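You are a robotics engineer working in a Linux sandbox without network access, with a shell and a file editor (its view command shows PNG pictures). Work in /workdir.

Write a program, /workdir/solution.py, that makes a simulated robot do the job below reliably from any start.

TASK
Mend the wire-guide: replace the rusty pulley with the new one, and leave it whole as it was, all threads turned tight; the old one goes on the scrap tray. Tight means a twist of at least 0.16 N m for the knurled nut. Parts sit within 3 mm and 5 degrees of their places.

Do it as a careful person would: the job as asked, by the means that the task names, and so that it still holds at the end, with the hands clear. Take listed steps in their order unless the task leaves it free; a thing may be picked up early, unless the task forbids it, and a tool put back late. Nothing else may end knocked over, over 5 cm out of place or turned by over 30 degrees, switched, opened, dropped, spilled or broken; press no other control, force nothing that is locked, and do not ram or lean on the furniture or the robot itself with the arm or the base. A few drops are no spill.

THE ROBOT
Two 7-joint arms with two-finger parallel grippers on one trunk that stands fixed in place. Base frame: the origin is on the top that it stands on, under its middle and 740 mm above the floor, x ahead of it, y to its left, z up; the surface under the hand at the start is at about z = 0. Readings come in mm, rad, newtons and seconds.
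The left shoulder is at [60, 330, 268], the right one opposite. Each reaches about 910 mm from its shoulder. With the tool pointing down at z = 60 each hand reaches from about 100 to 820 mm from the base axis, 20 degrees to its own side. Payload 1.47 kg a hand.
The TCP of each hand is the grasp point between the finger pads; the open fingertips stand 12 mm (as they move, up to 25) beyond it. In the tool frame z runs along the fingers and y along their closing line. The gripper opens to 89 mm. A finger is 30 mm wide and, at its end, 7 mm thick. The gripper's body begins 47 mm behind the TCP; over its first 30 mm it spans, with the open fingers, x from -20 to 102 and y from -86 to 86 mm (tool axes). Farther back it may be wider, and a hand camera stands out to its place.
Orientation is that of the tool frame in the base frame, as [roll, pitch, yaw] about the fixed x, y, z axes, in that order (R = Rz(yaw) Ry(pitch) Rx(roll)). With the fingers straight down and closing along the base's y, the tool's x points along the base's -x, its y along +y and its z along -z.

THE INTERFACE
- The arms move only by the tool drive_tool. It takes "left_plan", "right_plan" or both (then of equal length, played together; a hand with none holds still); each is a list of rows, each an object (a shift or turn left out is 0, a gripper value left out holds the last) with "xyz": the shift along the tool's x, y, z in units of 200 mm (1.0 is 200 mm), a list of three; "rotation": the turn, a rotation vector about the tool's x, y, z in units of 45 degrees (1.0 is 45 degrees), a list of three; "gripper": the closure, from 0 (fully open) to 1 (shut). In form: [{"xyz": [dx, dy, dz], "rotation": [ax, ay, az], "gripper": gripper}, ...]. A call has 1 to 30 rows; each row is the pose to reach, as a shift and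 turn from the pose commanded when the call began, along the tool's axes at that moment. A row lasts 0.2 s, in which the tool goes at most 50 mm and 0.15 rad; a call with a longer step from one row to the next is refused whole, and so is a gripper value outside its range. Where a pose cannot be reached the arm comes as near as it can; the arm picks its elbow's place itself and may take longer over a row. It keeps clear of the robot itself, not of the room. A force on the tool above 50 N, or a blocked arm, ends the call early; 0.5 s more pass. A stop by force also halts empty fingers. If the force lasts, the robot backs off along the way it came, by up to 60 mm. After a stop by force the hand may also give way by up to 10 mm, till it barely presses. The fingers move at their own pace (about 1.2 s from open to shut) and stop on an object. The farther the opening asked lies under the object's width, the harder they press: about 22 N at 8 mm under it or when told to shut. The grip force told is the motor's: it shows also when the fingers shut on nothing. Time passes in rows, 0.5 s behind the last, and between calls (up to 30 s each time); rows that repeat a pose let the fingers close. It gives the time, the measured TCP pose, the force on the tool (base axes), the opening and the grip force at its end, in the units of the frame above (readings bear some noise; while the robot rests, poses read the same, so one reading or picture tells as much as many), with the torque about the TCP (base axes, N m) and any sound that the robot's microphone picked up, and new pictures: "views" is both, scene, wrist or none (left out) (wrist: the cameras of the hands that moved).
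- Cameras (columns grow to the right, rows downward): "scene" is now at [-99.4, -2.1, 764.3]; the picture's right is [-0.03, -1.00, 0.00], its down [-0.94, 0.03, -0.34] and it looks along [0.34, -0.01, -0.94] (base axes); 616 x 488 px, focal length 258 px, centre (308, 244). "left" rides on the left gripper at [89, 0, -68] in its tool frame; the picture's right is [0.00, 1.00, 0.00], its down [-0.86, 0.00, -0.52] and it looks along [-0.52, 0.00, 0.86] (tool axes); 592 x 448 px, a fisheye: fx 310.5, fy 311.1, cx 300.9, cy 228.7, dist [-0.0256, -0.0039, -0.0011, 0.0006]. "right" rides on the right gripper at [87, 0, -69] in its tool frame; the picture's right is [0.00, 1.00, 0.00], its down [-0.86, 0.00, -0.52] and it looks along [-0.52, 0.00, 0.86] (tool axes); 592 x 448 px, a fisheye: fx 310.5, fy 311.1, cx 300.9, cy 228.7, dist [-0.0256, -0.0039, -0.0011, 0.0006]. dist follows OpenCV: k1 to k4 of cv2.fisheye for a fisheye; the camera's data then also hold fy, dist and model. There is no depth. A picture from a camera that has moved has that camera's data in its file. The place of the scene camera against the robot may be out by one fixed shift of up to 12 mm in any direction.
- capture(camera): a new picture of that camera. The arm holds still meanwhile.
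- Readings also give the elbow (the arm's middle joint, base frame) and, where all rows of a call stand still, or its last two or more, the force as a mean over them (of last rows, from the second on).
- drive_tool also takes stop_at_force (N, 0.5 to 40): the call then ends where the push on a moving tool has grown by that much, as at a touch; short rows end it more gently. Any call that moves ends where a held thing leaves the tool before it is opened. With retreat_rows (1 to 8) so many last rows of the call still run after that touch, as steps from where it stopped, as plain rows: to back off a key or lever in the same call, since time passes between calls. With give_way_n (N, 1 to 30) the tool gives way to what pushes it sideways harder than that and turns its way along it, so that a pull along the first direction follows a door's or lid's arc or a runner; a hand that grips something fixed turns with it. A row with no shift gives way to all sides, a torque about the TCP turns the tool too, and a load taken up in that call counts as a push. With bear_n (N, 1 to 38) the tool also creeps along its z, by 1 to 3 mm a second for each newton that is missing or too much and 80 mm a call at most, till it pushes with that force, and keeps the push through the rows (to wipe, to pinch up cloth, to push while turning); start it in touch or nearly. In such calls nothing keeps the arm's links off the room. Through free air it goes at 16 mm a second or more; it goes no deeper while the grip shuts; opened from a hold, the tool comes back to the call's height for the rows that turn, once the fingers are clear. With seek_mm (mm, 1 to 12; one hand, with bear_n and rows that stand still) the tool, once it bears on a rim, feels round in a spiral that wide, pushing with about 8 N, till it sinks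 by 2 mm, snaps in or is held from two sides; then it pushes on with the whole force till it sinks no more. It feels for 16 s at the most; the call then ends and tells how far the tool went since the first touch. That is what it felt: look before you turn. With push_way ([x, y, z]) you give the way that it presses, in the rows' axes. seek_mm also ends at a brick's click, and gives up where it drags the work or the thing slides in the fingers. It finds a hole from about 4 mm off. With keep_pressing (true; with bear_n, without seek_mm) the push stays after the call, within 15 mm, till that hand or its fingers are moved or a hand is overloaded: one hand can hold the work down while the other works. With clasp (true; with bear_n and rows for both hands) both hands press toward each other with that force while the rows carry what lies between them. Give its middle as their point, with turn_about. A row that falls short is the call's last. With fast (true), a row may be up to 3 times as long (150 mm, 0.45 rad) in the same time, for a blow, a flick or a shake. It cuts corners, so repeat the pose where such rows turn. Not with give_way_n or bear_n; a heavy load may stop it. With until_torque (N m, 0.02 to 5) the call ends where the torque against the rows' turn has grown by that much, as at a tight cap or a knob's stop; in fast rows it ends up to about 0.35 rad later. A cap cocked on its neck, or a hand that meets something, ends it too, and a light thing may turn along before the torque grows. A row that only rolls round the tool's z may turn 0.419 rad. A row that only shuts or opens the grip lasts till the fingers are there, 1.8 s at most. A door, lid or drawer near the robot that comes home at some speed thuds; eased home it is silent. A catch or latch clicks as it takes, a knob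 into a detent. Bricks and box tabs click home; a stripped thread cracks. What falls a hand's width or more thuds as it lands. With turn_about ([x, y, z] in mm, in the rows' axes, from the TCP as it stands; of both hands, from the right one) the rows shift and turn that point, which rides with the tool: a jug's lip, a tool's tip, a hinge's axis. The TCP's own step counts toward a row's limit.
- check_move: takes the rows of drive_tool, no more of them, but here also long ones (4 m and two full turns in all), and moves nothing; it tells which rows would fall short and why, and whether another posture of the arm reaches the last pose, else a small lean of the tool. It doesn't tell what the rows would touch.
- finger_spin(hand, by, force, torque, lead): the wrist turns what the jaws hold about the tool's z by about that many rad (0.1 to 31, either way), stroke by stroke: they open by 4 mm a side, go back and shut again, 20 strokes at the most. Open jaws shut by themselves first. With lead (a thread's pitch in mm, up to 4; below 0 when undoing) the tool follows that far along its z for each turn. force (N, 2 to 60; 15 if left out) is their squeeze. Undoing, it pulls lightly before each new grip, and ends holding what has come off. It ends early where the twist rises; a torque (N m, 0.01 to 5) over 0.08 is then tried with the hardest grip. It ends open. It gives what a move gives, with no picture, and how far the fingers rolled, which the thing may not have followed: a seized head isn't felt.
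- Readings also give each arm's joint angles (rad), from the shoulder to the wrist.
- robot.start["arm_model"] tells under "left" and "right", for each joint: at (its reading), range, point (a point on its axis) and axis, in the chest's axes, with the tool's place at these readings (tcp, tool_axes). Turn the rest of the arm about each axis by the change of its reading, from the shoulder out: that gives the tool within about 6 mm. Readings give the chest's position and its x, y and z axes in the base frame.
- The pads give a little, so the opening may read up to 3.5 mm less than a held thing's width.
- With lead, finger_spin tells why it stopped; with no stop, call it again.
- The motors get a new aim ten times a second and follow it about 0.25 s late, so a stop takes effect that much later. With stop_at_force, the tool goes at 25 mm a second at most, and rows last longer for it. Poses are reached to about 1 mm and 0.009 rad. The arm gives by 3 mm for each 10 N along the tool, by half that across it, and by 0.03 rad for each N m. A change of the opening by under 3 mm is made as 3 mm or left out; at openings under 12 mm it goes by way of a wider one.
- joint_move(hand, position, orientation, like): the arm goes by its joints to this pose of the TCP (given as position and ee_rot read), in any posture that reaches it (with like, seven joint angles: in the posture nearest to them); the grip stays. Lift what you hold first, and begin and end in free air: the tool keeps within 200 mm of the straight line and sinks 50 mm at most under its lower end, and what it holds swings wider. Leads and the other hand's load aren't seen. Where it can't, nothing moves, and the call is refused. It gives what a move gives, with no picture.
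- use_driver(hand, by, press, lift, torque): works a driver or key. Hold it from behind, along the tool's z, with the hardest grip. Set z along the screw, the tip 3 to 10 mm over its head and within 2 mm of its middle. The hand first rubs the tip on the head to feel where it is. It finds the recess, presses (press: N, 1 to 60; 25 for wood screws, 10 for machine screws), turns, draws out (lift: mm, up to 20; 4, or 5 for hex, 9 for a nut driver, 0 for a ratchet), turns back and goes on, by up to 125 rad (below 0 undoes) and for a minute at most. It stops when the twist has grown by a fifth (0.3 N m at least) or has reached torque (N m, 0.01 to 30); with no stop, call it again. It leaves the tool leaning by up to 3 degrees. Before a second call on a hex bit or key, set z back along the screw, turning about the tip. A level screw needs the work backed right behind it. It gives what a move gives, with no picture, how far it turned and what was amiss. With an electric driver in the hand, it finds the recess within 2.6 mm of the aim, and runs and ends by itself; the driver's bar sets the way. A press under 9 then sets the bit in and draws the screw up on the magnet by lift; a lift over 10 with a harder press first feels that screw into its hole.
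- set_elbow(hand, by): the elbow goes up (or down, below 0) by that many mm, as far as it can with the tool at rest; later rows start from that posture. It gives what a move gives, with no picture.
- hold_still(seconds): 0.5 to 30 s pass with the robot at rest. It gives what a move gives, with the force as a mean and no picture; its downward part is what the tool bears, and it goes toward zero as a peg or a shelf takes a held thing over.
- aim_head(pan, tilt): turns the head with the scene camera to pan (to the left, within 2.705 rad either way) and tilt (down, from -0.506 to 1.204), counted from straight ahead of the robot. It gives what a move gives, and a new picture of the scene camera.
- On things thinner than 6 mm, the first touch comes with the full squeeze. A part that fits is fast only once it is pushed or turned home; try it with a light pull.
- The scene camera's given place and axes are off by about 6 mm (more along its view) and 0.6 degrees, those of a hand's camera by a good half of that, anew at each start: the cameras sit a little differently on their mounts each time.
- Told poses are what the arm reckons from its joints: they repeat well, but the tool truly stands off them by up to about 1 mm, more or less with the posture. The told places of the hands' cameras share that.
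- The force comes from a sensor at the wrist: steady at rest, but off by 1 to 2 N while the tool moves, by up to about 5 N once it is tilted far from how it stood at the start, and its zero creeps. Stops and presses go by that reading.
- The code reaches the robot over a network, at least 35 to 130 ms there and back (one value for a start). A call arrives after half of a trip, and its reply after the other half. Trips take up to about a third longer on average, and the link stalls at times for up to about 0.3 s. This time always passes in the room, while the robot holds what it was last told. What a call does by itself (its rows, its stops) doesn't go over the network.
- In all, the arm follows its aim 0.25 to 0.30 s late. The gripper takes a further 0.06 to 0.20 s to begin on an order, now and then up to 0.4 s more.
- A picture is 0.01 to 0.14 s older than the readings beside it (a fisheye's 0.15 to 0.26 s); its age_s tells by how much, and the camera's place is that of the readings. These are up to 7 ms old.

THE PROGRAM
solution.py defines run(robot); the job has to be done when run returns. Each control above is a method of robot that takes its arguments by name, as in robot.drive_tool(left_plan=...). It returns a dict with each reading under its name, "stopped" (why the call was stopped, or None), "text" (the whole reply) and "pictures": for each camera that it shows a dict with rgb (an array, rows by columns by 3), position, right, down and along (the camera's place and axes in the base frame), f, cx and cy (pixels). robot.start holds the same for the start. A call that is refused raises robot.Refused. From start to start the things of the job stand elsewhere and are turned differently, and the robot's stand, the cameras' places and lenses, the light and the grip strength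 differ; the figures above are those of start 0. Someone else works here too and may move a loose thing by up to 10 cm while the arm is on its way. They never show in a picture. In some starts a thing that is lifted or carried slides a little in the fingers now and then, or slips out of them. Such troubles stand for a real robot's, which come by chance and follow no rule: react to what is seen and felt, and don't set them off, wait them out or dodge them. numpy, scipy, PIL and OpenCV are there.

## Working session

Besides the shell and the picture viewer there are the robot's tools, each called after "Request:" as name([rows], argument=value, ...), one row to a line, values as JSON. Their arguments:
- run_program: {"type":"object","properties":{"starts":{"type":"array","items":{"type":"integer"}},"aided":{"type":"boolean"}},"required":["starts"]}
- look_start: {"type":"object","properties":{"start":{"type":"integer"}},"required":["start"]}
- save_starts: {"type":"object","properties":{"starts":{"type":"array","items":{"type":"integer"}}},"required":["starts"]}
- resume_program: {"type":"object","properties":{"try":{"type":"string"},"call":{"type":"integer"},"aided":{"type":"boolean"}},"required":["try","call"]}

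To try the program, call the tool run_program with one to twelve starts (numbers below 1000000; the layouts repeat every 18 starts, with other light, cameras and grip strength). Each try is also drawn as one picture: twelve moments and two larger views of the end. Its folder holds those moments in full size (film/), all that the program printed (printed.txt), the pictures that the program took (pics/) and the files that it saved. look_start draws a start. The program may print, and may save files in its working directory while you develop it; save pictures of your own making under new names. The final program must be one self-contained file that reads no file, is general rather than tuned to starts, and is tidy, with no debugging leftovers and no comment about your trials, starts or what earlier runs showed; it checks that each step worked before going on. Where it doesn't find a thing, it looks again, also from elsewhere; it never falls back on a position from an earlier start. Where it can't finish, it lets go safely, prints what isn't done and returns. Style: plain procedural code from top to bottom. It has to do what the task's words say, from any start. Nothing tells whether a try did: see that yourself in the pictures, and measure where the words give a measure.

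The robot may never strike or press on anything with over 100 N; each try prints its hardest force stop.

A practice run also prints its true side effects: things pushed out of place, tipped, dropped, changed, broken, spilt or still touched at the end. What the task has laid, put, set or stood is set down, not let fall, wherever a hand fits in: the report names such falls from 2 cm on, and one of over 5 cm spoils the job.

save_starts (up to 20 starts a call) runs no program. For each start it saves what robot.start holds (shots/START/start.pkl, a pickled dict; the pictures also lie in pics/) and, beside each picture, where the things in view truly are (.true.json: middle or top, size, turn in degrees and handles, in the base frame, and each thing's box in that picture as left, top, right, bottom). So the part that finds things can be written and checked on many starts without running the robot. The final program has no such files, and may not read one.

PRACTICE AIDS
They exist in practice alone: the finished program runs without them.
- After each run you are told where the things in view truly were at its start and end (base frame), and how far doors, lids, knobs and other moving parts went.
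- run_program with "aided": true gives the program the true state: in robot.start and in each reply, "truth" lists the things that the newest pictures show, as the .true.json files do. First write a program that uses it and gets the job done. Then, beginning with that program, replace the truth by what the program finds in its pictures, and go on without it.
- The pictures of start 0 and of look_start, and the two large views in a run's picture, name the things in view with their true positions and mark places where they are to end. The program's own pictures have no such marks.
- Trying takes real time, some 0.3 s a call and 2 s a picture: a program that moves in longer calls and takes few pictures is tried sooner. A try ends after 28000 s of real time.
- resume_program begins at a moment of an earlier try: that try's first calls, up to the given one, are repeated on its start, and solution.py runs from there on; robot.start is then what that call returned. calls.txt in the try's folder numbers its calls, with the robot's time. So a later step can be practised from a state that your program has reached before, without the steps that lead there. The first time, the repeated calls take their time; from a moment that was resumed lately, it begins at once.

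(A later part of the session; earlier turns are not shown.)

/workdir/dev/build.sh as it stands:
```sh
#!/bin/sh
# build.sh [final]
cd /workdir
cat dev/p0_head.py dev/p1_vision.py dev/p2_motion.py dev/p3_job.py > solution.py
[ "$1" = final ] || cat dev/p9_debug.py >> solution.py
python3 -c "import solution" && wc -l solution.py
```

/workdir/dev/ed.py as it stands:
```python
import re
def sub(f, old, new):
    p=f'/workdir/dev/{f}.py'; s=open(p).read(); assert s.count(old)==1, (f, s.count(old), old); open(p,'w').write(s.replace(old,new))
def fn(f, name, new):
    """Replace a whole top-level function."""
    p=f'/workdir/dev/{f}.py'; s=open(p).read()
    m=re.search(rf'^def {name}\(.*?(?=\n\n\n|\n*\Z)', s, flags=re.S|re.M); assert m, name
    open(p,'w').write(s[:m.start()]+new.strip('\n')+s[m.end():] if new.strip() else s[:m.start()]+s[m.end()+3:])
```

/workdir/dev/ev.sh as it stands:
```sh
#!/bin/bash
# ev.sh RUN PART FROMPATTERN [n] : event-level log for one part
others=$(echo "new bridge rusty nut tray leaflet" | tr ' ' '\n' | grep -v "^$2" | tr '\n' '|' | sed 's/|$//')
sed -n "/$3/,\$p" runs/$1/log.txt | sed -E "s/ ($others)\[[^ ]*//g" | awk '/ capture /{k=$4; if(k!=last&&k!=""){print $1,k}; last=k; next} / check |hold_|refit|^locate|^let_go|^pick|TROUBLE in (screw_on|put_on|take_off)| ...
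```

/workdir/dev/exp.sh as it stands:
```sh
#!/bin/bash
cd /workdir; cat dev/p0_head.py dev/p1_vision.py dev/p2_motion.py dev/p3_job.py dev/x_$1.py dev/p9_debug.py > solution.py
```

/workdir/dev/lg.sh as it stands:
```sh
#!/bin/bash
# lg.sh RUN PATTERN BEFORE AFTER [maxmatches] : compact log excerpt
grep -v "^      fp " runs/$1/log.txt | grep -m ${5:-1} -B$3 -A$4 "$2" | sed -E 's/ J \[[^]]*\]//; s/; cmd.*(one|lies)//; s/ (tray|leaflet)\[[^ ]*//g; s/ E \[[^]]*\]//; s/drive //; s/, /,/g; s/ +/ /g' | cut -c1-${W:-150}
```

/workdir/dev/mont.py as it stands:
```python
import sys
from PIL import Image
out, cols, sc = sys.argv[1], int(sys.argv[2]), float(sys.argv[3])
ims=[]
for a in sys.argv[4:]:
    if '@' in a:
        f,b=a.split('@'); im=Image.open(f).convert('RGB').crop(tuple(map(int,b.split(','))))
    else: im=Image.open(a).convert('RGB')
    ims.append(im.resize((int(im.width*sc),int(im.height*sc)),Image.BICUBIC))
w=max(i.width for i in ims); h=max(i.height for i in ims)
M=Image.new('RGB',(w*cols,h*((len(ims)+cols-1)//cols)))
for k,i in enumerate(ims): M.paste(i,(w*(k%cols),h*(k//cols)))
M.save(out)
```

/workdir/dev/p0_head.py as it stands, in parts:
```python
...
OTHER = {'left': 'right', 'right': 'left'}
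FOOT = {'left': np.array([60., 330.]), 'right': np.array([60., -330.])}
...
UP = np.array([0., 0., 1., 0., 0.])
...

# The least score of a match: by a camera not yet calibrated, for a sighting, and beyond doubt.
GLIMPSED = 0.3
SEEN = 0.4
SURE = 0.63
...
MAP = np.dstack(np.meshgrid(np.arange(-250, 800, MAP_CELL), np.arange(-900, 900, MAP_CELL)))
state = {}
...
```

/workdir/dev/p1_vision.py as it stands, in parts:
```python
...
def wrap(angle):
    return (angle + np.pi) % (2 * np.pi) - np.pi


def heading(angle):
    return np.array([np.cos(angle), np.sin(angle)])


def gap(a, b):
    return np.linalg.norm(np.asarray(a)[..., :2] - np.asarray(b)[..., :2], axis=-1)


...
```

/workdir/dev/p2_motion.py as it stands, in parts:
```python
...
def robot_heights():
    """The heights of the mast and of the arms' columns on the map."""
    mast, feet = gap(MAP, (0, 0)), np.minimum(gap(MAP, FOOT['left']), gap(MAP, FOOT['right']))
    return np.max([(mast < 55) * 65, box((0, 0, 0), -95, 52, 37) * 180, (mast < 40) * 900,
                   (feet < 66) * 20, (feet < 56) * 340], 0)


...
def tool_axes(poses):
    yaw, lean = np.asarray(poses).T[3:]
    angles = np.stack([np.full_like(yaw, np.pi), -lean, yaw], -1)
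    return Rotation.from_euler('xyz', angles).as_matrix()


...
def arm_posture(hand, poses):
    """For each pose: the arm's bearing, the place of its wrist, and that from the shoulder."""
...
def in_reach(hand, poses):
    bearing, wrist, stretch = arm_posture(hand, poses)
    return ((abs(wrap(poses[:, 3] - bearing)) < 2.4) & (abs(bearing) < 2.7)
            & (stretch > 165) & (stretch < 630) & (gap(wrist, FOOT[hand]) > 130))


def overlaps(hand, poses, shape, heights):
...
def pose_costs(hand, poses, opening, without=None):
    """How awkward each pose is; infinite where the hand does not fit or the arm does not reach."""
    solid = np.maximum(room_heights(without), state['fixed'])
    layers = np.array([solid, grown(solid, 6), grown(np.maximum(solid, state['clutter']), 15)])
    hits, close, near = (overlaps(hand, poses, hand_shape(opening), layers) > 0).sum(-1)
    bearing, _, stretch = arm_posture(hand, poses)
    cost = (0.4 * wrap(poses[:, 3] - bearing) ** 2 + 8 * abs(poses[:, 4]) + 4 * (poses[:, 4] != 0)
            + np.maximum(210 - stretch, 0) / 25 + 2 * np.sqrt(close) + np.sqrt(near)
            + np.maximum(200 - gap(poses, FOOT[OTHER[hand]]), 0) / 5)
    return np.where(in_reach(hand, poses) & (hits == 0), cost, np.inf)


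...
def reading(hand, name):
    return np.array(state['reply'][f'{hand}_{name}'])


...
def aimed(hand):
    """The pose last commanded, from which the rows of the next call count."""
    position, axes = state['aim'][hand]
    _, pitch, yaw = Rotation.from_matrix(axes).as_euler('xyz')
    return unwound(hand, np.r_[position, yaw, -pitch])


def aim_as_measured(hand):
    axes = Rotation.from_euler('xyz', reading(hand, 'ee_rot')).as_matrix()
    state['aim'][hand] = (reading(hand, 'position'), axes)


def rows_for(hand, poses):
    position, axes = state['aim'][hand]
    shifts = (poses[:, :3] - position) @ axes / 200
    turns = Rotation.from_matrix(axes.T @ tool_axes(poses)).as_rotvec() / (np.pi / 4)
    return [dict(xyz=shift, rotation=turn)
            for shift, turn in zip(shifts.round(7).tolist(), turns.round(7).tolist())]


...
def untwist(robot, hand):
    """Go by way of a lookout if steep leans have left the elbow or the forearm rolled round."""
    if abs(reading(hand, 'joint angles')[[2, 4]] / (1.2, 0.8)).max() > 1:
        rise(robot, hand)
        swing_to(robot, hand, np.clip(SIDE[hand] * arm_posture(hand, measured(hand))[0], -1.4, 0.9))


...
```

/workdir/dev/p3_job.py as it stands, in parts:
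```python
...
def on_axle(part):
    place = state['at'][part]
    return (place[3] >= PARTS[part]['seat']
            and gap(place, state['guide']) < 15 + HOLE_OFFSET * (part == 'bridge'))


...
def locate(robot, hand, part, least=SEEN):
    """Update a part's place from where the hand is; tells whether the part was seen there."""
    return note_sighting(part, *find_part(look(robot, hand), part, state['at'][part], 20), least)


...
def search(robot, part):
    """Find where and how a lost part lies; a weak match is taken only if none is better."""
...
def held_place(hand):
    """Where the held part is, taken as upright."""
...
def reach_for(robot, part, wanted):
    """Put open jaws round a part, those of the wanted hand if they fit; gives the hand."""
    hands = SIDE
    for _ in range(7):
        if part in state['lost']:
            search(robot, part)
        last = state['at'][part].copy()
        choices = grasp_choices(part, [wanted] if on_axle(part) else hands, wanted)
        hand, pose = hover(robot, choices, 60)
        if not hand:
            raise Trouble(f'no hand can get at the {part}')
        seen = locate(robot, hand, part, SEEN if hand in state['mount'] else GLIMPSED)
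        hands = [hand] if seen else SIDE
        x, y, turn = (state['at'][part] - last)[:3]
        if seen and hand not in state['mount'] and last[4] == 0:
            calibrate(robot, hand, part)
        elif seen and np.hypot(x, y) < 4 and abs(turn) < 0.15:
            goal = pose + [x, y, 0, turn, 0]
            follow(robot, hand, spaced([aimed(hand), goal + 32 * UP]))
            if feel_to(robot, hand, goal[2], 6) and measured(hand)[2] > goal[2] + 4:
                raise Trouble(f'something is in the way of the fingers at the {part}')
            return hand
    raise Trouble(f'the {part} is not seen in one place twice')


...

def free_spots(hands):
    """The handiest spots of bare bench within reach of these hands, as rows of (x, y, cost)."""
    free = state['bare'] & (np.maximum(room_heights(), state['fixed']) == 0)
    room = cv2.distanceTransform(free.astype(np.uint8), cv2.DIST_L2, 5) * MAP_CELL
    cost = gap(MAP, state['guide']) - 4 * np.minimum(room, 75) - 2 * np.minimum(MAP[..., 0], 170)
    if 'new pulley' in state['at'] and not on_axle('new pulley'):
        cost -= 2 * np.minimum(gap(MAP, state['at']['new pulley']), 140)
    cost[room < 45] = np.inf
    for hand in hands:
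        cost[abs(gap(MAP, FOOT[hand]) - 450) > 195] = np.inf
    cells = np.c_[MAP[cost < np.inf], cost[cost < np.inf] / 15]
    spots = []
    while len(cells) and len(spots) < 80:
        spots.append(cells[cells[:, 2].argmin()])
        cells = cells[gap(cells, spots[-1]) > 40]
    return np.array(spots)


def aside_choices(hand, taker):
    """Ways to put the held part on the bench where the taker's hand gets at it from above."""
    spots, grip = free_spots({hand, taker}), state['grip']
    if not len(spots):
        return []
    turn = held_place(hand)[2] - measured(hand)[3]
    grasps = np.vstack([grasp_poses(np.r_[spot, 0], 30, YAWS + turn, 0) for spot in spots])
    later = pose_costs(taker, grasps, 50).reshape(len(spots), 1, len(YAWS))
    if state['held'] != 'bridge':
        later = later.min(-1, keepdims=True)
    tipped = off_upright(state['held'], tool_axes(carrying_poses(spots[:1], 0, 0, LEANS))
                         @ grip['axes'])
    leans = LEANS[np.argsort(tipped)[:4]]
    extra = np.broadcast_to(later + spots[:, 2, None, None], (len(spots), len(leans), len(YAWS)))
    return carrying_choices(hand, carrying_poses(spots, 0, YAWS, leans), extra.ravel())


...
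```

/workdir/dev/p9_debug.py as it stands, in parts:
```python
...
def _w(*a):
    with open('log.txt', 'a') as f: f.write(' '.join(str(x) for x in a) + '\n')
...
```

View /tmp/g.png

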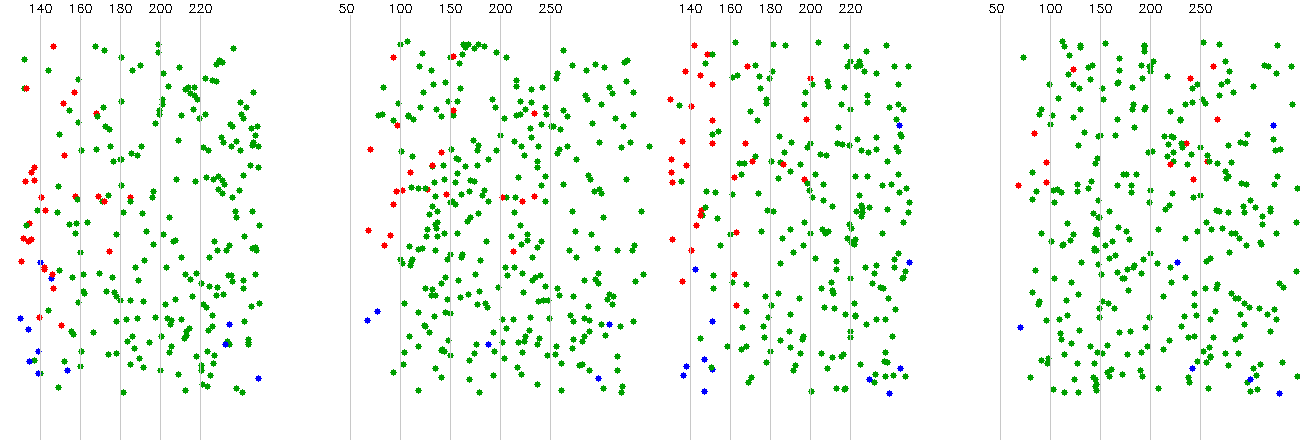

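```bash
cd /workdir && W=150 dev/ev.sh 022_start23 nut "test drop" 26; echo; python3 - <<'EOF'
import re
for s in (20,22,23,25):
    L=[l for l in open(f'runs/022_start{s}/log.txt') if ' J [' in l]
    out=[]
    for l in L:
        j=[float(x) for x in re.search(r' J \[([^]]*)\]',l).group(1).split()]
        f=[float(x) for x in re.search(r' F \[([^]]*)\]',l).group(1).split(',')]
        if abs(j[1])>1.0 or max(map(abs,f))>12: out.append(re.sub(r' +',' ',l.strip())[:140])
    print(s,len(L),len(out)); print('\n'.join(out[::max(1,len(out)//6)]))
EOF
echo; W=150 dev/lg.sh 022_start22 "missed the bridge" 9 0
```

```text
TROUBLE in pick test drop
take_off nut
search nut
 sight nut 3 0.77 [297.59 71.38 0. 0. 3.14]
 found nut 0.58 [298.59 72.18 0. 0. 3.14]
lay_aside right right
 #205 262.6 r 9 stop3 [281.3,45.4,23.2] [-1.201,1.571] w 27.7 27.9 J [-0.8 1.1 0.1 -2.1] TOUCH
#208 nut[278,70,14]1/90
 found nut 0.24 [277.9 74.67 0. 0. 0. ]
take_off bridge
 found bridge 0.66 [170.23 44.71 -1.56 72. 0. ]
TROUBLE in pick test drop
take_off bridge
search bridge
 sight bridge 3 0.83 [323.93 76.76 -1.62 0. 0. ]
 found bridge 0.85 [325.13 78.16 1.53 0. 0. ]
lay_aside right right
 #308 380.8 r 9 stop3 [274.6,-3.0,27.0] [0.004,1.313] w 22.1 28.2 J [ 1. 0. -0. -0.3] TOUCH
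 found bridge 0.84 [275.06 -2.76 1.31 0. 0. ]
put_on_tray rusty pulley
 found rusty pulley 0.36 [169.71 70.49 -1.61 58. 0. ]
search rusty pulley
 sight rusty pulley 3 0.10 [270.83 -18.53 0. 0. 0. ]
 sight rusty pulley 3 0.44 [168.66 69.25 0. 58. 0. ]
 sight rusty pulley 3 0.12 [ 197.86 -118.11 2.4 4. 1.08]
 sight rusty pulley 3 0.36 [167.77 68.01 -1.4 58. 0.34]

20 198 0

22 332 0

23 254 8
#202 258.2 drive r 17 [281.2, 45.1, 58.0] [-1.201, 1.569] F [5.8, -0.6, -2.6] M 0.81 w 27.7 28.0 J [-0.8 1.2 0.1 -2. ]
#203 259.0 drive r 1 [281.2, 45.2, 57.8] [-1.201, 1.571] F [5.8, -0.4, -2.6] M 0.8 w 27.7 27.8 J [-0.8 1.2 0.1 -2. ]
#204 260.8 drive r 4 stop4 [281.1, 44.4, 26.9] [-1.199, 1.569] F [5.5, -0.4, -2.6] M 0.77 w 27.7 28.0 J [-0.8 1.1 0.1 -2.1]
#205 262.6 drive r 9 stop3 [281.3, 45.4, 23.2] [-1.201, 1.571] F [5.8, -0.1, -2.0] M 0.8 w 27.7 27.9 J [-0.8 1.1 0.1 -2.1] TOUCH; cmd now li
#206 264.4 drive r 4 [280.9, 45.1, 78.1] [-1.199, 1.571] F [5.7, -0.1, -2.1] M 0.78 w 39.5 0.0 J [-0.8 1.2 0.2 -1.9]
#210 270.9 drive r 15 [360.3, -132.2, 390.6] [-0.258, 0.579] F [0.4, 0.1, 0.1] M 0.01 w 39.5 0.1 J [-1.2 1.1 -2.5 2.5]
#673 767.4 drive r 3 bear8 seek4 [169.5, 71.3, 116.3] [-0.004, 1.035] F [5.1, -16.6, 13.2] M -0.03 w 26.9 27.5 J [ 0.9 0.4 -0. 0.3] the righ
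#674 768.2 drive r 1 [169.6, 71.2, 116.3] [-0.005, 1.035] F [4.0, -15.0, 12.8] M -0.03 w 26.9 27.5 J [ 0.9 0.4 -0. 0.3]
25 242 5
#389 320.2 drive r 19 [292.6, -126.2, 57.7] [-1.206, 1.573] F [1.0, 0.4, -1.7] M 0.14 w 28.1 27.4 J [ 1.6 -1.9 0.7 -2.5]
#390 321.1 drive r 1 [292.8, -126.2, 57.6] [-1.204, 1.574] F [0.8, 0.2, -1.6] M 0.13 w 28.1 28.1 J [ 1.6 -1.9 0.7 -2.5]
#391 322.9 drive r 4 stop4 [292.5, -125.6, 27.5] [-1.206, 1.576] F [0.8, 0.0, -1.5] M 0.12 w 28.1 27.7 J [ 1.7 -2. 0.7 -2.6]
#392 324.6 drive r 9 stop3 [292.6, -125.8, 23.1] [-1.206, 1.576] F [1.2, 0.2, -0.5] M 0.14 w 28.1 27.9 J [ 1.7 -2. 0.7 -2.6] TOUCH; cmd now 
#393 326.5 drive r 4 [292.6, -125.9, 78.0] [-1.202, 1.576] F [0.8, 0.2, -1.2] M 0.13 w 40.0 0.1 J [ 1.5 -1.8 0.7 -2.5]

put_on bridge
pick bridge right
 #1045 924.6 r 7 [262.4,50.2,85.8] [0.0,1.304] F [0.4,0.3,0.1] M 0.01 w 33.8 0.0 
locate right bridge 0.4
 #1047 capture right
 found bridge 0.82 [263.44 51.21 1.31 0. 0. ]
 #1048 926.7 r 1 [263.4,51.0,58.7] [0.0,1.305] F [0.2,0.2,0.2] M 0.0 w 33.8 0.0 
 #1049 928.6 r 4 stop6 [263.6,50.5,26.1] [0.0,1.305] F [0.3,0.2,0.0] M 0.02 w 33.8 0.2 
 #1050 930.0 r 1 [263.6,50.5,26.2] [-0.002,1.305] F [0.4,0.2,0.2] M 0.01 w 6.5 0.1 
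TROUBLE in pick the fingers missed the bridge
```

```bash
cd /workdir && for r in runs/02[12]_start*; do echo -n "$r: "; grep "found rusty" $r/log.txt | awk '{printf "%s ", $4}'; echo; done; W=160 dev/lg.sh 022_start23 "found rusty" 1 0 3; cat dev/pic.sh
```

```text
runs/021_start18: 0.45 0.67 
runs/021_start22: 0.46 0.68 
runs/021_start23: 0.37 0.43 0.37 0.42 0.41 0.72 
runs/021_start25: 0.45 0.74 
runs/022_start19: 
runs/022_start20: 0.49 0.79 
runs/022_start22: 0.37 0.51 0.72 0.70 
runs/022_start23: 0.36 0.49 0.75 
runs/022_start25: 0.45 0.74 
runs/022_start26: 
 #315 capture right new[261,227,7]148/0 bridge[275,-3,5]-105/0 nut[278,70,14]1/90 rusty[170,70,65]-90/0
 found rusty pulley 0.36 [169.71 70.49 -1.61 58. 0. ]
--
 #540 capture right new[261,227,7]148/0 bridge[275,-3,5]-105/0 nut[278,70,14]1/90 rusty[170,70,65]-90/0
 found rusty pulley 0.49 [169.66 70.45 -3.14 58. 0. ]
--
 #553 capture right new[261,227,7]148/0 bridge[275,-3,5]-105/0 nut[278,70,14]1/90 rusty[197,-174,11]-109/0
 found rusty pulley 0.75 [ 196.86 -173.7 2.75 4. 0. ]
#!/bin/bash
# pic.sh rundir callnumber -> path of the picture taken at that logged call
k=$(grep ' capture ' runs/$1/log.txt | grep -n "#$2 " | cut -d: -f1)
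ls runs/$1/pics/*.png | sort -V | sed -n "$((k+3))p"
```

```bash
cd /workdir && a=$(dev/pic.sh 022_start23 315); b=$(dev/pic.sh 022_start23 553); python3 dev/mont.py /tmp/m.png 2 3 $a@200,170,400,330 $b@200,170,400,330; echo $a $b
```

```text
runs/022_start23/pics/351_right.png runs/022_start23/pics/596_right.png
```

View /tmp/m.png

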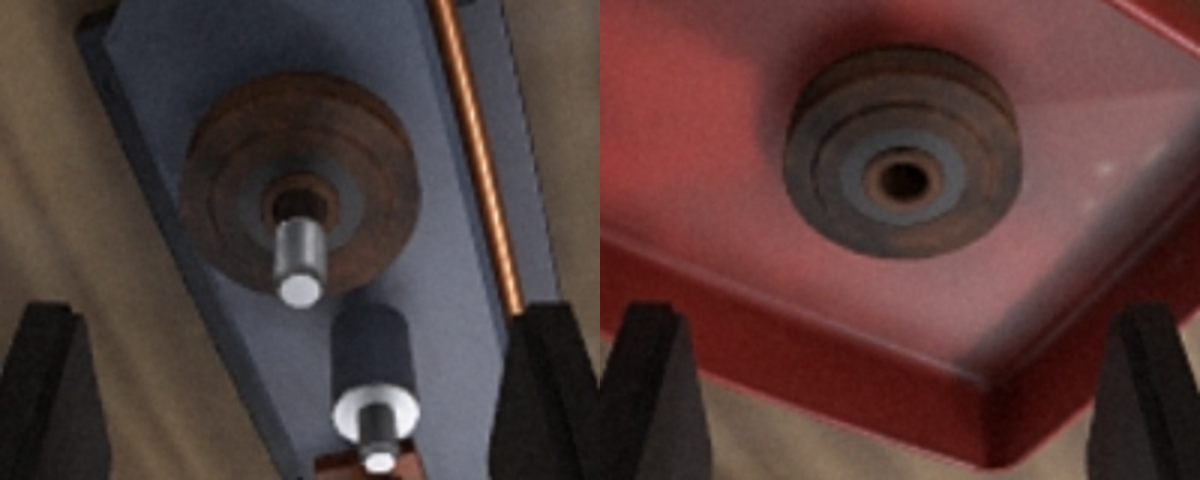

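```bash
cd /workdir && cat > /tmp/e.py <<'EOF'
import sys; sys.path.insert(0,'dev')
from ed import *
sub('p3_job',"""        seen = locate(robot, hand, part, SEEN if hand in state['mount'] else GLIMPSED)
""","""        hard_to_see = on_axle(part) or hand not in state['mount']
        seen = locate(robot, hand, part, GLIMPSED if hard_to_see else SEEN)
""")
sub('p0_head',"""# The least score of a match: by a camera not yet calibrated, for a sighting, and beyond doubt.
GLIMPSED = 0.3
""","""# The least score of a match: where the view is known to be poor, as a rule, and beyond doubt.
GLIMPSED = 0.25
""")
sub('p2_motion',"""    bearing, wrist, stretch = arm_posture(hand, poses)
    return ((abs(wrap(poses[:, 3] - bearing)) < 2.4) & (abs(bearing) < 2.7)
            & (stretch > 165) & (stretch < 630) & (gap(wrist, FOOT[hand]) > 130))
""","""    bearing, wrist, stretch = arm_posture(hand, poses)
    apart = gap(poses[:, :3] - 200 * tool_axes(poses)[..., 2], FOOT[OTHER[hand]])
    return ((abs(wrap(poses[:, 3] - bearing)) < 2.4) & (abs(bearing) < 2.7) & (apart > 180)
            & (stretch > 165) & (stretch < 630) & (gap(wrist, FOOT[hand]) > 130))
""")
sub('p2_motion',"""    cost = (0.4 * wrap""","""    apart = gap(poses[:, :2] + 30 * heading(poses[:, 3]).T, FOOT[OTHER[hand]])
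    cost = (0.4 * wrap""")
sub('p2_motion',"np.maximum(200 - gap(poses, FOOT[OTHER[hand]]), 0) / 5)","np.maximum(200 - apart, 0) / 5)")
sub('p2_motion','''    """Go by way of a lookout if steep leans have left the elbow or the forearm rolled round."""
    if abs(reading(hand, 'joint angles')[[2, 4]] / (1.2, 0.8)).max() > 1:''','''    """Go by way of a lookout if the last moves have left the elbow or the forearm rolled round."""
    if abs(reading(hand, 'joint angles')[[2, 4]]).max() > 0.7:''')
sub('p3_job','''def free_spots(hands):
    """The handiest spots of bare bench within reach of these hands, as rows of (x, y, cost)."""''','''def free_spots(hands, near):
    """Roomy spots of bare bench near a place and in reach of the hands, as rows of (x, y, cost)."""''')
sub('p3_job',"cost = gap(MAP, state['guide']) - 4","cost = gap(MAP, near) - 4")
sub('p3_job',"free_spots({hand, taker}), state","free_spots({hand, taker}, held_place(hand)), state")
EOF
python3 /tmp/e.py && dev/build.sh
```

```text
1570 solution.py
```

Request:
run_program(starts=[36,37,38,39,40,41,42,43,44], aided=true)

```text
start 36: the program ran to its end; ended at 701 s after 5325 calls; force stops 0; side effects: wh wheel is still touched; picture: runs/024_start36/film.png
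truly, at the start (base frame, mm): new pulley middle [74.0, 225.0, 7.0], turned 178.0 degrees; pulley bridge middle [170.0, 44.0, 77.0], turned -90.0 degrees; knurled nut middle [170.0, 70.0, 92.0], turned -90.0 degrees; rusty pulley middle [170.0, 70.0, 65.0], turned -90.0 degrees; scrap tray middle [203.0, -198.0, 14.0], turned -145.0 degrees; leaflet middle [474.0, 82.0, 133.0], turned -86.0 degrees; guide wheel carton middle [545.0, 500.0, 25.0], turned -82.0 degrees; clamp strap middle [420.0, -370.0, 6.0], turned -93.0 degrees
truly, at the end (base frame, mm): new pulley middle [24.0, 243.0, 20.0], turned 180.0 degrees; pulley bridge middle [294.0, -18.0, 5.0], turned -90.0 degrees; knurled nut middle [295.0, 72.0, 10.0], turned 29.0 degrees; rusty pulley middle [207.0, -197.0, 11.0], turned -117.0 degrees; scrap tray middle [203.0, -198.0, 14.0], turned -145.0 degrees
Could not put the new pulley on: the fingers missed the new pulley
Could not put the new pulley on: there is no free place for the new pulley
While letting go: there is no free place for the new pulley
Could not put the new pulley on: there is no free place for the new pulley
While letting go: there is no free place for the new pulley
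Could not put the new pulley on: there is no free place for the new pulley
While letting go: there is no free place for the new pulley
Could not put the new pulley on: there is no free place for the new pulley
While letting go: there is no free place for the new pulley
Could not put the new pulley on: there is no free place for the new pulley
While letting go: there is no free place for the new pulley
Could not raise the hand: the left hand has no clear way up
Not done: put the new pulley on; put the bridge back; screw the nut on tight
calls 5325 t 701.2 cpu 46 elbow 468.0 fmax 8

start 37: the program ran to its end; ended at 444 s after 238 calls; force stops 0; side effects: none; picture: runs/024_start37/film.png
truly, at the start (base frame, mm): new pulley middle [459.0, -135.0, 7.0], turned -164.0 degrees; pulley bridge middle [380.0, 6.0, 77.0], turned 90.0 degrees; knurled nut middle [380.0, -20.0, 92.0], turned 90.0 degrees; rusty pulley middle [380.0, -20.0, 65.0], turned 90.0 degrees; scrap tray middle [399.0, 328.0, 14.0], turned -130.0 degrees; leaflet middle [203.0, -9.0, 133.0], turned 93.0 degrees
truly, at the end (base frame, mm): new pulley middle [380.0, -20.0, 65.0], turned 151.0 degrees; pulley bridge middle [380.0, 6.0, 77.0], turned 90.0 degrees; knurled nut middle [380.0, -20.0, 92.0], turned -63.0 degrees; rusty pulley middle [398.0, 329.0, 11.0], turned 98.0 degrees; scrap tray middle [399.0, 328.0, 14.0], turned -130.0 degrees; leaflet middle [203.0, -9.0, 133.0], turned 93.0 degrees; guide wheel carton middle [5.0, -450.0, 25.0], turned 98.0 degrees
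The wire-guide is mended; the nut was turned to 0.26 N m.
calls 238 t 443.7 cpu 10 elbow 447.9 fmax 5

start 38: the program ran to its end; ended at 443 s after 249 calls; force stops 0; side effects: none; picture: runs/024_start38/film.png
truly, at the start (base frame, mm): new pulley middle [197.0, 252.0, 7.0], turned 9.0 degrees; pulley bridge middle [120.0, 44.0, 77.0], turned -90.0 degrees; knurled nut middle [120.0, 70.0, 92.0], turned -90.0 degrees; rusty pulley middle [120.0, 70.0, 65.0], turned -90.0 degrees; scrap tray middle [177.0, -170.0, 14.0], turned 121.0 degrees; leaflet middle [407.0, 115.0, 133.0], turned -99.0 degrees; guide wheel carton middle [495.0, 500.0, 25.0], turned -82.0 degrees
truly, at the end (base frame, mm): new pulley middle [120.0, 70.0, 65.0], turned 85.0 degrees; pulley bridge middle [120.0, 44.0, 77.0], turned -90.0 degrees; knurled nut middle [120.0, 70.0, 92.0], turned 68.0 degrees; rusty pulley middle [176.0, -175.0, 11.0], turned -98.0 degrees; scrap tray middle [177.0, -170.0, 14.0], turned 121.0 degrees; leaflet middle [407.0, 115.0, 133.0], turned -99.0 degrees
The wire-guide is mended; the nut was turned to 0.26 N m.
calls 249 t 443.3 cpu 11 elbow 455.9 fmax 7

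start 39: the program ran to its end; ended at 500 s after 468 calls; force stops 0; side effects: none; picture: runs/024_start39/film.png
truly, at the start (base frame, mm): new pulley middle [59.0, 136.0, 7.0], turned -135.0 degrees; pulley bridge middle [170.0, 144.0, 77.0], turned -90.0 degrees; knurled nut middle [170.0, 170.0, 92.0], turned -90.0 degrees; rusty pulley middle [170.0, 170.0, 65.0], turned -90.0 degrees; scrap tray middle [301.0, -88.0, 14.0], turned -49.0 degrees; leaflet middle [376.0, 244.0, 133.0], turned -88.0 degrees; guide wheel carton middle [545.0, 600.0, 25.0], turned -82.0 degrees; clamp strap middle [420.0, -270.0, 6.0], turned -93.0 degrees
truly, at the end (base frame, mm): new pulley middle [170.0, 170.0, 65.0], turned -150.0 degrees; pulley bridge middle [170.0, 144.0, 77.0], turned -90.0 degrees; knurled nut middle [170.0, 170.0, 92.0], turned 20.0 degrees; rusty pulley middle [303.0, -90.0, 11.0], turned -52.0 degrees; scrap tray middle [301.0, -88.0, 14.0], turned -49.0 degrees; leaflet middle [376.0, 244.0, 133.0], turned -88.0 degrees
The wire-guide is mended; the nut was turned to 0.26 N m.
calls 468 t 499.6 cpu 16 elbow 446.9 fmax 7

start 40: the program ran to its end; ended at 506 s after 307 calls; force stops 0; side effects: none; picture: runs/024_start40/film.png
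truly, at the start (base frame, mm): new pulley middle [91.0, 210.0, 7.0], turned -124.0 degrees; pulley bridge middle [170.0, -56.0, 77.0], turned -90.0 degrees; knurled nut middle [170.0, -30.0, 92.0], turned -90.0 degrees; rusty pulley middle [170.0, -30.0, 65.0], turned -90.0 degrees; scrap tray middle [269.0, -331.0, 14.0], turned 11.0 degrees; leaflet middle [418.0, 15.0, 133.0], turned -94.0 degrees
truly, at the end (base frame, mm): new pulley middle [170.0, -30.0, 65.0], turned -122.0 degrees; pulley bridge middle [170.0, -56.0, 77.0], turned -90.0 degrees; knurled nut middle [170.0, -30.0, 92.0], turned 104.0 degrees; rusty pulley middle [270.0, -332.0, 11.0], turned -136.0 degrees; scrap tray middle [269.0, -331.0, 14.0], turned 11.0 degrees; leaflet middle [418.0, 15.0, 133.0], turned -94.0 degrees
The wire-guide is mended; the nut was turned to 0.27 N m.
calls 307 t 505.9 cpu 15 elbow 461.9 fmax 6

start 41: the program ran to its end; ended at 420 s after 229 calls; force stops 0; side effects: none; picture: runs/024_start41/film.png
truly, at the start (base frame, mm): new pulley middle [261.0, 227.0, 7.0], turned 148.0 degrees; pulley bridge middle [170.0, 44.0, 77.0], turned -90.0 degrees; knurled nut middle [170.0, 70.0, 92.0], turned -90.0 degrees; rusty pulley middle [170.0, 70.0, 65.0], turned -90.0 degrees; scrap tray middle [192.0, -172.0, 14.0], turned 36.0 degrees; leaflet middle [441.0, 74.0, 133.0], turned -97.0 degrees; guide wheel carton middle [545.0, 500.0, 25.0], turned -82.0 degrees; clamp strap middle [420.0, -370.0, 6.0], turned -93.0 degrees
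truly, at the end (base frame, mm): new pulley middle [170.0, 70.0, 65.0], turned 164.0 degrees; pulley bridge middle [170.0, 44.0, 77.0], turned -90.0 degrees; knurled nut middle [170.0, 70.0, 92.0], turned 79.0 degrees; rusty pulley middle [196.0, -169.0, 11.0], turned -98.0 degrees; scrap tray middle [193.0, -172.0, 14.0], turned 36.0 degrees; leaflet middle [441.0, 74.0, 133.0], turned -97.0 degrees
The wire-guide is mended; the nut was turned to 0.26 N m.
calls 229 t 420.4 cpu 10 elbow 455.9 fmax 7

start 42: the program ran to its end; ended at 555 s after 374 calls; force stops 0; side effects: none; picture: runs/024_start42/film.png
truly, at the start (base frame, mm): pulley spacer middle [170.0, 70.0, 52.0], turned -90.0 degrees; new pulley middle [224.0, 117.0, 7.0], turned 76.0 degrees; pulley bridge middle [170.0, 44.0, 77.0], turned -90.0 degrees; knurled nut middle [170.0, 70.0, 92.0], turned -90.0 degrees; rusty pulley middle [170.0, 70.0, 65.0], turned -90.0 degrees; scrap tray middle [50.0, -144.0, 14.0], turned 85.0 degrees; leaflet middle [475.0, 116.0, 133.0], turned -85.0 degrees; guide wheel carton middle [545.0, 500.0, 25.0], turned -82.0 degrees; clamp strap middle [420.0, -370.0, 6.0], turned -93.0 degrees
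truly, at the end (base frame, mm): new pulley middle [170.0, 70.0, 65.0], turned 105.0 degrees; pulley bridge middle [170.0, 44.0, 77.0], turned -90.0 degrees; knurled nut middle [170.0, 70.0, 92.0], turned 31.0 degrees; rusty pulley middle [49.0, -138.0, 11.0], turned -95.0 degrees; scrap tray middle [50.0, -144.0, 14.0], turned 85.0 degrees; leaflet middle [475.0, 116.0, 133.0], turned -85.0 degrees
Could not take the bridge off: the bridge slipped out of the fingers
Could not put the new pulley on: the fingers missed the new pulley
The wire-guide is mended; the nut was turned to 0.25 N m.
calls 374 t 555.5 cpu 66 elbow 518.8 fmax 8

start 43: the program ran to its end; ended at 432 s after 278 calls; force stops 0; side effects: none; picture: runs/024_start43/film.png
truly, at the start (base frame, mm): new pulley middle [135.0, 166.0, 7.0], turned 85.0 degrees; pulley bridge middle [170.0, 44.0, 77.0], turned -90.0 degrees; knurled nut middle [170.0, 70.0, 92.0], turned -90.0 degrees; rusty pulley middle [170.0, 70.0, 65.0], turned -90.0 degrees; scrap tray middle [75.0, -155.0, 14.0], turned -110.0 degrees; leaflet middle [431.0, 184.0, 133.0], turned -98.0 degrees
truly, at the end (base frame, mm): new pulley middle [170.0, 70.0, 65.0], turned 180.0 degrees; pulley bridge middle [170.0, 44.0, 77.0], turned -89.0 degrees; knurled nut middle [170.0, 70.0, 92.0], turned 64.0 degrees; rusty pulley middle [75.0, -152.0, 11.0], turned -87.0 degrees; scrap tray middle [75.0, -155.0, 14.0], turned -110.0 degrees; leaflet middle [431.0, 184.0, 133.0], turned -98.0 degrees
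The wire-guide is mended; the nut was turned to 0.35 N m.
calls 278 t 432.0 cpu 11 elbow 468.9 fmax 5

start 44: the program ran to its end; ended at 574 s after 375 calls; force stops 0; side effects: none; picture: runs/024_start44/film.png
truly, at the start (base frame, mm): pulley spacer middle [170.0, 170.0, 52.0], turned -90.0 degrees; new pulley middle [274.0, 150.0, 7.0], turned 87.0 degrees; pulley bridge middle [170.0, 144.0, 77.0], turned -90.0 degrees; knurled nut middle [170.0, 170.0, 92.0], turned -90.0 degrees; rusty pulley middle [170.0, 170.0, 65.0], turned -90.0 degrees; scrap tray middle [164.0, -157.0, 14.0], turned 7.0 degrees; guide wheel carton middle [545.0, 600.0, 25.0], turned -82.0 degrees; leaflet middle [474.0, 164.0, 133.0], turned -80.0 degrees
truly, at the end (base frame, mm): new pulley middle [170.0, 170.0, 65.0], turned 57.0 degrees; pulley bridge middle [170.0, 144.0, 77.0], turned -91.0 degrees; knurled nut middle [170.0, 170.0, 92.0], turned 7.0 degrees; rusty pulley middle [168.0, -157.0, 11.0], turned -63.0 degrees; scrap tray middle [164.0, -157.0, 14.0], turned 7.0 degrees; leaflet middle [474.0, 164.0, 133.0], turned -80.0 degrees
Could not put the rusty pulley on the tray: the rusty pulley slipped out of the fingers
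The wire-guide is mended; the nut was turned to 0.26 N m.
calls 375 t 574.2 cpu 74 elbow 416.1 fmax 5
```

```bash
cd /workdir && W=150 dev/ev.sh 024_start36 new "^put_on new" 26; W=170 dev/lg.sh 024_start36 "^lay_aside left" 6 4; grep check runs/024_start36/log.txt | sed -E 's/#[0-9]+ //; s/row [0-9]+/row/' | cut -c1-70 | sort | uniq -c | sort -rn | head -5; awk '/^lay_aside left/{c++} c==1' runs/024_start36/log.txt | grep -o "row [0-9]*" | sort | uniq -c | sort -rn | head -5
```

```text
put_on new pulley
#141 new[74,225,7]178/0
 found new pulley 0.63 [ 80.74 221.85 0. 0. 0. ]
calibrate left new pulley
 found new pulley 0.72 [ 81.14 224.05 0. 0. 0. ]
 found new pulley 0.62 [ 80.74 223.65 0. 0. 0. ]
 found new pulley 0.66 [ 79.11 229.27 0. 0. 0. ]
 found new pulley 0.67 [ 75.48 224.07 0. 0. 0. ]
 mount [ 5.26 0.1 3.3 -0.15 0.12 -0.06] [ 75.15 224.97 0. 0. 0. ]
 found new pulley 0.65 [ 74.95 224.17 0. 0. 0. ]
TROUBLE in pick the fingers missed the new pulley
put_on new pulley
search new pulley
#170 new[24,243,7]179/0
 sight new pulley 3 0.65 [ 23.64 241.63 0. 0. 0. ]
 found new pulley 0.65 [ 24.44 242.03 0. 0. 0. ]
lay_aside left right
TROUBLE in lay_aside there is no free place for the new pulley
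lay_aside left right
TROUBLE in lay_aside there is no free place for the new pulley
put_on new pulley
lay_aside left right
TROUBLE in lay_aside there is no free place for the new pulley
lay_aside left right
TROUBLE in lay_aside there is no free place for the new pulley
put_on new pulley
 #196 capture left new[24,243,7]179/0 bridge[294,-18,5]-90/0 nut[295,72,10]29/0 rusty[207,-197,11]-117/0
 found new pulley 0.65 [ 24.44 242.03 0. 0. 0. ]
 #197 306.6 l 1 [22.1,236.3,61.1] [0.602,-1.833] F [-0.1,0.2,0.1] M -0.04 w 53.9 0.1 
 #198 308.5 l 4 stop6 [22.1,236.4,28.9] [0.6,-1.832] F [0.1,-0.1,0.3] M -0.02 w 53.9 0.1 
 #199 309.9 l 1 [22.1,236.4,29.0] [0.6,-1.832] F [0.0,0.2,0.1] M -0.03 w 40.5 27.9 
 #200 311.0 l 2 stop20 [22.2,236.2,41.0] [0.6,-1.832] F [0.0,0.1,-1.2] M -0.03 w 40.5 27.7 
lay_aside left right
 #201 check left row 1: the arm would meet the robot's body; s .. ; another posture of the arm r
 #202 check left row 1: the arm would meet the robot's body; s .. ; another posture of the arm r
 #203 check left row 1: the arm would meet the robot's body; s .. ; another posture of the arm r
 #204 check left row 1: the arm would meet the robot's body; s .. ; another posture of the arm r
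   5120   check left row: the arm would meet the robot's body; s .. ; another 
      1   check left row: the arm would meet the robot's body;  ..  about the 
    504 row 1
```

View /workdir/runs/024_start36/film.png

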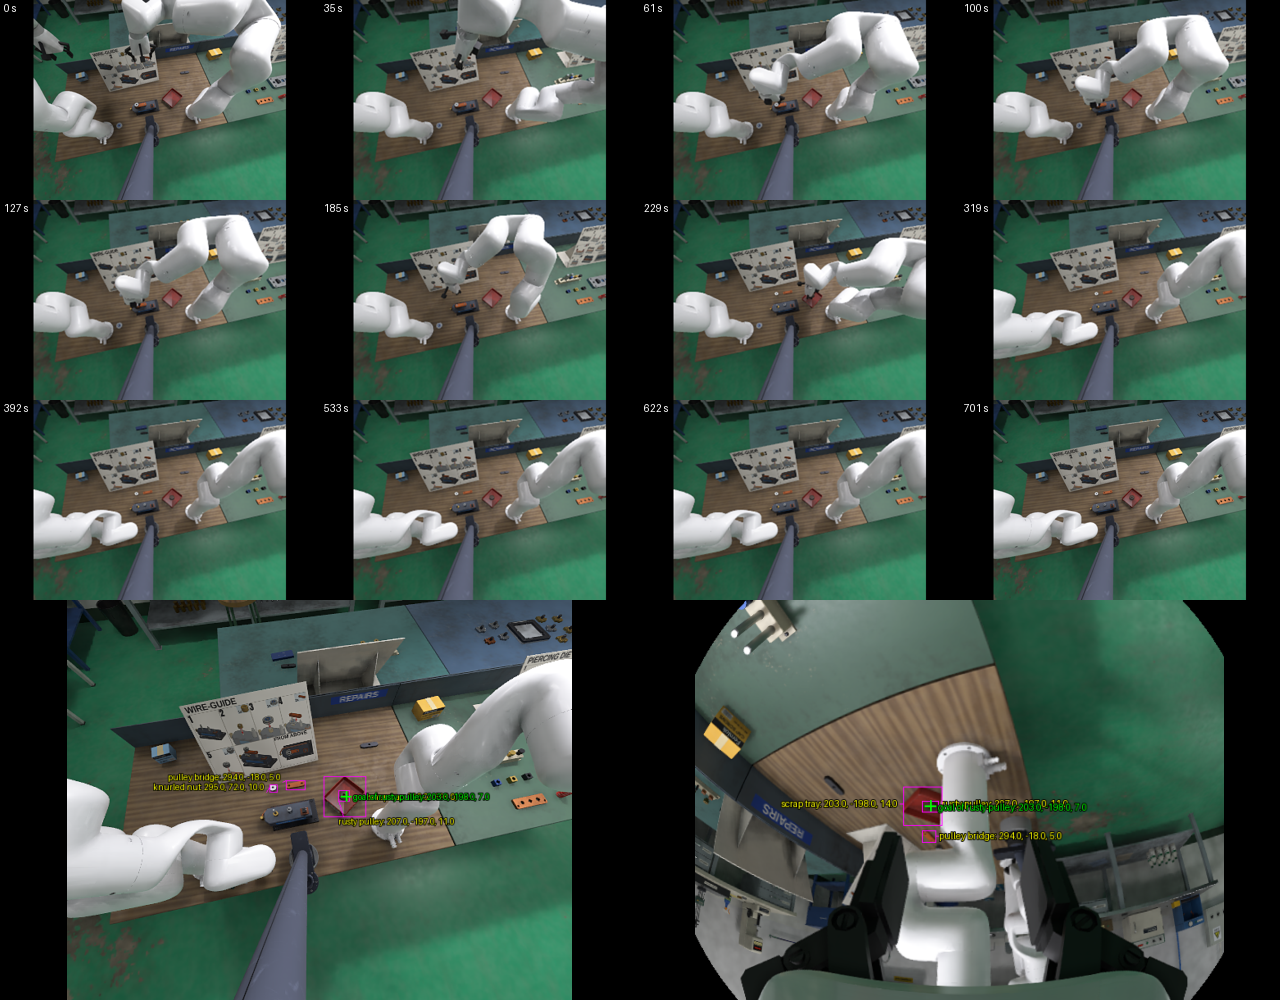

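```bash
cd /workdir && awk '/^lay_aside left/{c++} c>=1' runs/024_start36/log.txt | grep drive | head -3 | cut -c1-250; grep -E "#19[0-9] " runs/024_start36/log.txt | cut -c1-200; cat > dev/x_stuck.py <<'EOF'


def run(robot):
    state.clear()
    state.update(reply=robot.start, aim={}, mount={}, at={}, held=None, active='left', leaflet=None, lost=set(), fixed=robot_heights())
    h = 'left'; aim_as_measured(h); p = aimed(h)
    out = heading(p[3]); side = heading(p[3] + np.pi / 2)
    for name, d in dict(none=[0,0,0,0,0], up5=5*UP, up20=20*UP, up50=50*UP, up100=100*UP, down=-10*UP, out10=np.r_[10*out,0,0,0], out30=np.r_[30*out,0,0,0], in5=np.r_[-5*out,0,0,0],
                        in15=np.r_[-15*out,0,0,0], outup=np.r_[20*out,20,0,0], side=np.r_[20*side,0,0,0], side2=np.r_[-20*side,0,0,0], lean=[0,0,0,0,.1], lean2=[0,0,0,0,-.1]).items():
        _w(name, robot.check_move(left_plan=rows_for(h, np.array([p + d])))['text'][:250])
EOF
dev/exp.sh stuck
```

```text
  #705 350.6 drive l 5 stop25 [22.4, 236.6, 42.2] [0.6, -1.832] F [-0.1, -0.1, -1.3] M -0.04 w 40.5 27.7 J [ 1.4  0.6  0.2 -0.1] E [ 21 388 558] 
  #1714 427.6 drive l 5 stop25 [22.4, 236.4, 42.1] [0.6, -1.832] F [0.1, 0.1, -1.1] M -0.03 w 40.5 27.9 J [ 1.4  0.6  0.2 -0.1] E [ 21 388 558] 
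  #2723 502.6 drive l 5 stop25 [22.4, 236.4, 42.1] [0.6, -1.832] F [0.2, 0.0, -1.3] M -0.01 w 40.5 28.2 J [ 1.4  0.6  0.2 -0.1] E [ 23 388 558] 
  #190 300.6 drive l 3  [22.5, 237.5, 95.0] [0.6, -1.832] F [0.0, -0.2, 0.2] M -0.04 w 60.1 0.1 J [ 1.5  0.5  0.2 -0.2] E [ 21 457 534] 
  #192 capture left new[24,243,7]179/0 bridge[294,-18,5]-90/0 nut[295,72,10]29/0 rusty[207,-197,11]-117/0 tray[203,-198,14]-145/0
  #194 304.5 drive l 3  [22.0, 235.6, 89.3] [0.602, -1.833] F [-0.1, 0.1, 0.1] M -0.03 w 53.9 0.1 J [ 1.5  0.5  0.2 -0.2] E [ 20 448 538] 
  #196 capture left new[24,243,7]179/0 bridge[294,-18,5]-90/0 nut[295,72,10]29/0 rusty[207,-197,11]-117/0 tray[203,-198,14]-145/0
  #197 306.6 drive l 1  [22.1, 236.3, 61.1] [0.602, -1.833] F [-0.1, 0.2, 0.1] M -0.04 w 53.9 0.1 J [ 1.4  0.5  0.3 -0.2] E [ 21 414 551] 
  #198 308.5 drive l 4 stop6 [22.1, 236.4, 28.9] [0.6, -1.832] F [0.1, -0.1, 0.3] M -0.02 w 53.9 0.1 J [ 1.4  0.6  0.2 -0.1] E [ 25 365 562] 
  #199 309.9 drive l 1  [22.1, 236.4, 29.0] [0.6, -1.832] F [0.0, 0.2, 0.1] M -0.03 w 40.5 27.9 J [ 1.4  0.6  0.2 -0.1] E [ 25 365 562] 
```

Request:
resume_program(try="024_start36", call=200)

```text
start 36: the program ran to its end; ended at 312 s after 15 calls; force stops 0; side effects: wh wheel is still touched; picture: runs/025_start36/film.png
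truly, at the start (base frame, mm): new pulley middle [74.0, 225.0, 7.0], turned 178.0 degrees; pulley bridge middle [170.0, 44.0, 77.0], turned -90.0 degrees; knurled nut middle [170.0, 70.0, 92.0], turned -90.0 degrees; rusty pulley middle [170.0, 70.0, 65.0], turned -90.0 degrees; scrap tray middle [203.0, -198.0, 14.0], turned -145.0 degrees; leaflet middle [474.0, 82.0, 133.0], turned -86.0 degrees; guide wheel carton middle [545.0, 500.0, 25.0], turned -82.0 degrees; clamp strap middle [420.0, -370.0, 6.0], turned -93.0 degrees
truly, at the end (base frame, mm): pulley bridge middle [294.0, -18.0, 5.0], turned -90.0 degrees; knurled nut middle [295.0, 72.0, 10.0], turned 29.0 degrees; rusty pulley middle [207.0, -197.0, 11.0], turned -117.0 degrees; scrap tray middle [203.0, -198.0, 14.0], turned -145.0 degrees
calls 15 t 0 cpu 0 elbow 999 fmax 0
```

```bash
cd /workdir && cut -c1-230 runs/025_start36/log.txt | grep -v "#"
```

```text
none every row is in reach
up5 left hand would fall short: row 1 (row 1: the arm would meet the robot's body; short by 4.0 mm and 0.0 rad; no clear posture reaches the last pose from here; it does with the tool turned by [-0.227, -0.105, -0.105] rad about t
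up20 left hand would fall short: row 1 (row 1: the arm would meet the robot's body; short by 19.0 mm and 0.0 rad; no clear posture reaches the last pose from here; it does with the tool turned by [-0.244, 0.07, 0.0] rad about the 
up50 left hand would fall short: row 1 (row 1: the arm would meet the robot's body; short by 49.0 mm and 0.0 rad; no clear posture reaches the last pose from here; it does with the tool turned by [-0.244, 0.07, 0.0] rad about the 
up100 left hand would fall short: row 1 (row 1: the arm would meet the robot's body; short by 100.0 mm and 0.0 rad; another posture of the arm reaches the last pose)
down every row is in reach
out10 every row is in reach
out30 every row is in reach
in5 left hand would fall short: row 1 (row 1: the arm would meet the robot's body; short by 4.0 mm and 0.0 rad; no clear posture reaches the last pose from here; it does with the tool turned by [-0.244, 0.07, 0.0] rad about the ba
in15 left hand would fall short: row 1 (row 1: the arm would meet the robot's body; short by 14.0 mm and 0.0 rad; no clear posture reaches the last pose from here)
outup every row is in reach
side every row is in reach
side2 every row is in reach
lean every row is in reach
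lean2 left hand would fall short: row 1 (row 1: the arm would meet the robot's body; short by 0.0 mm and 0.052 rad; no clear posture reaches the last pose from here; it does with the tool turned by [-0.209, -0.087, -0.122] rad abo
```

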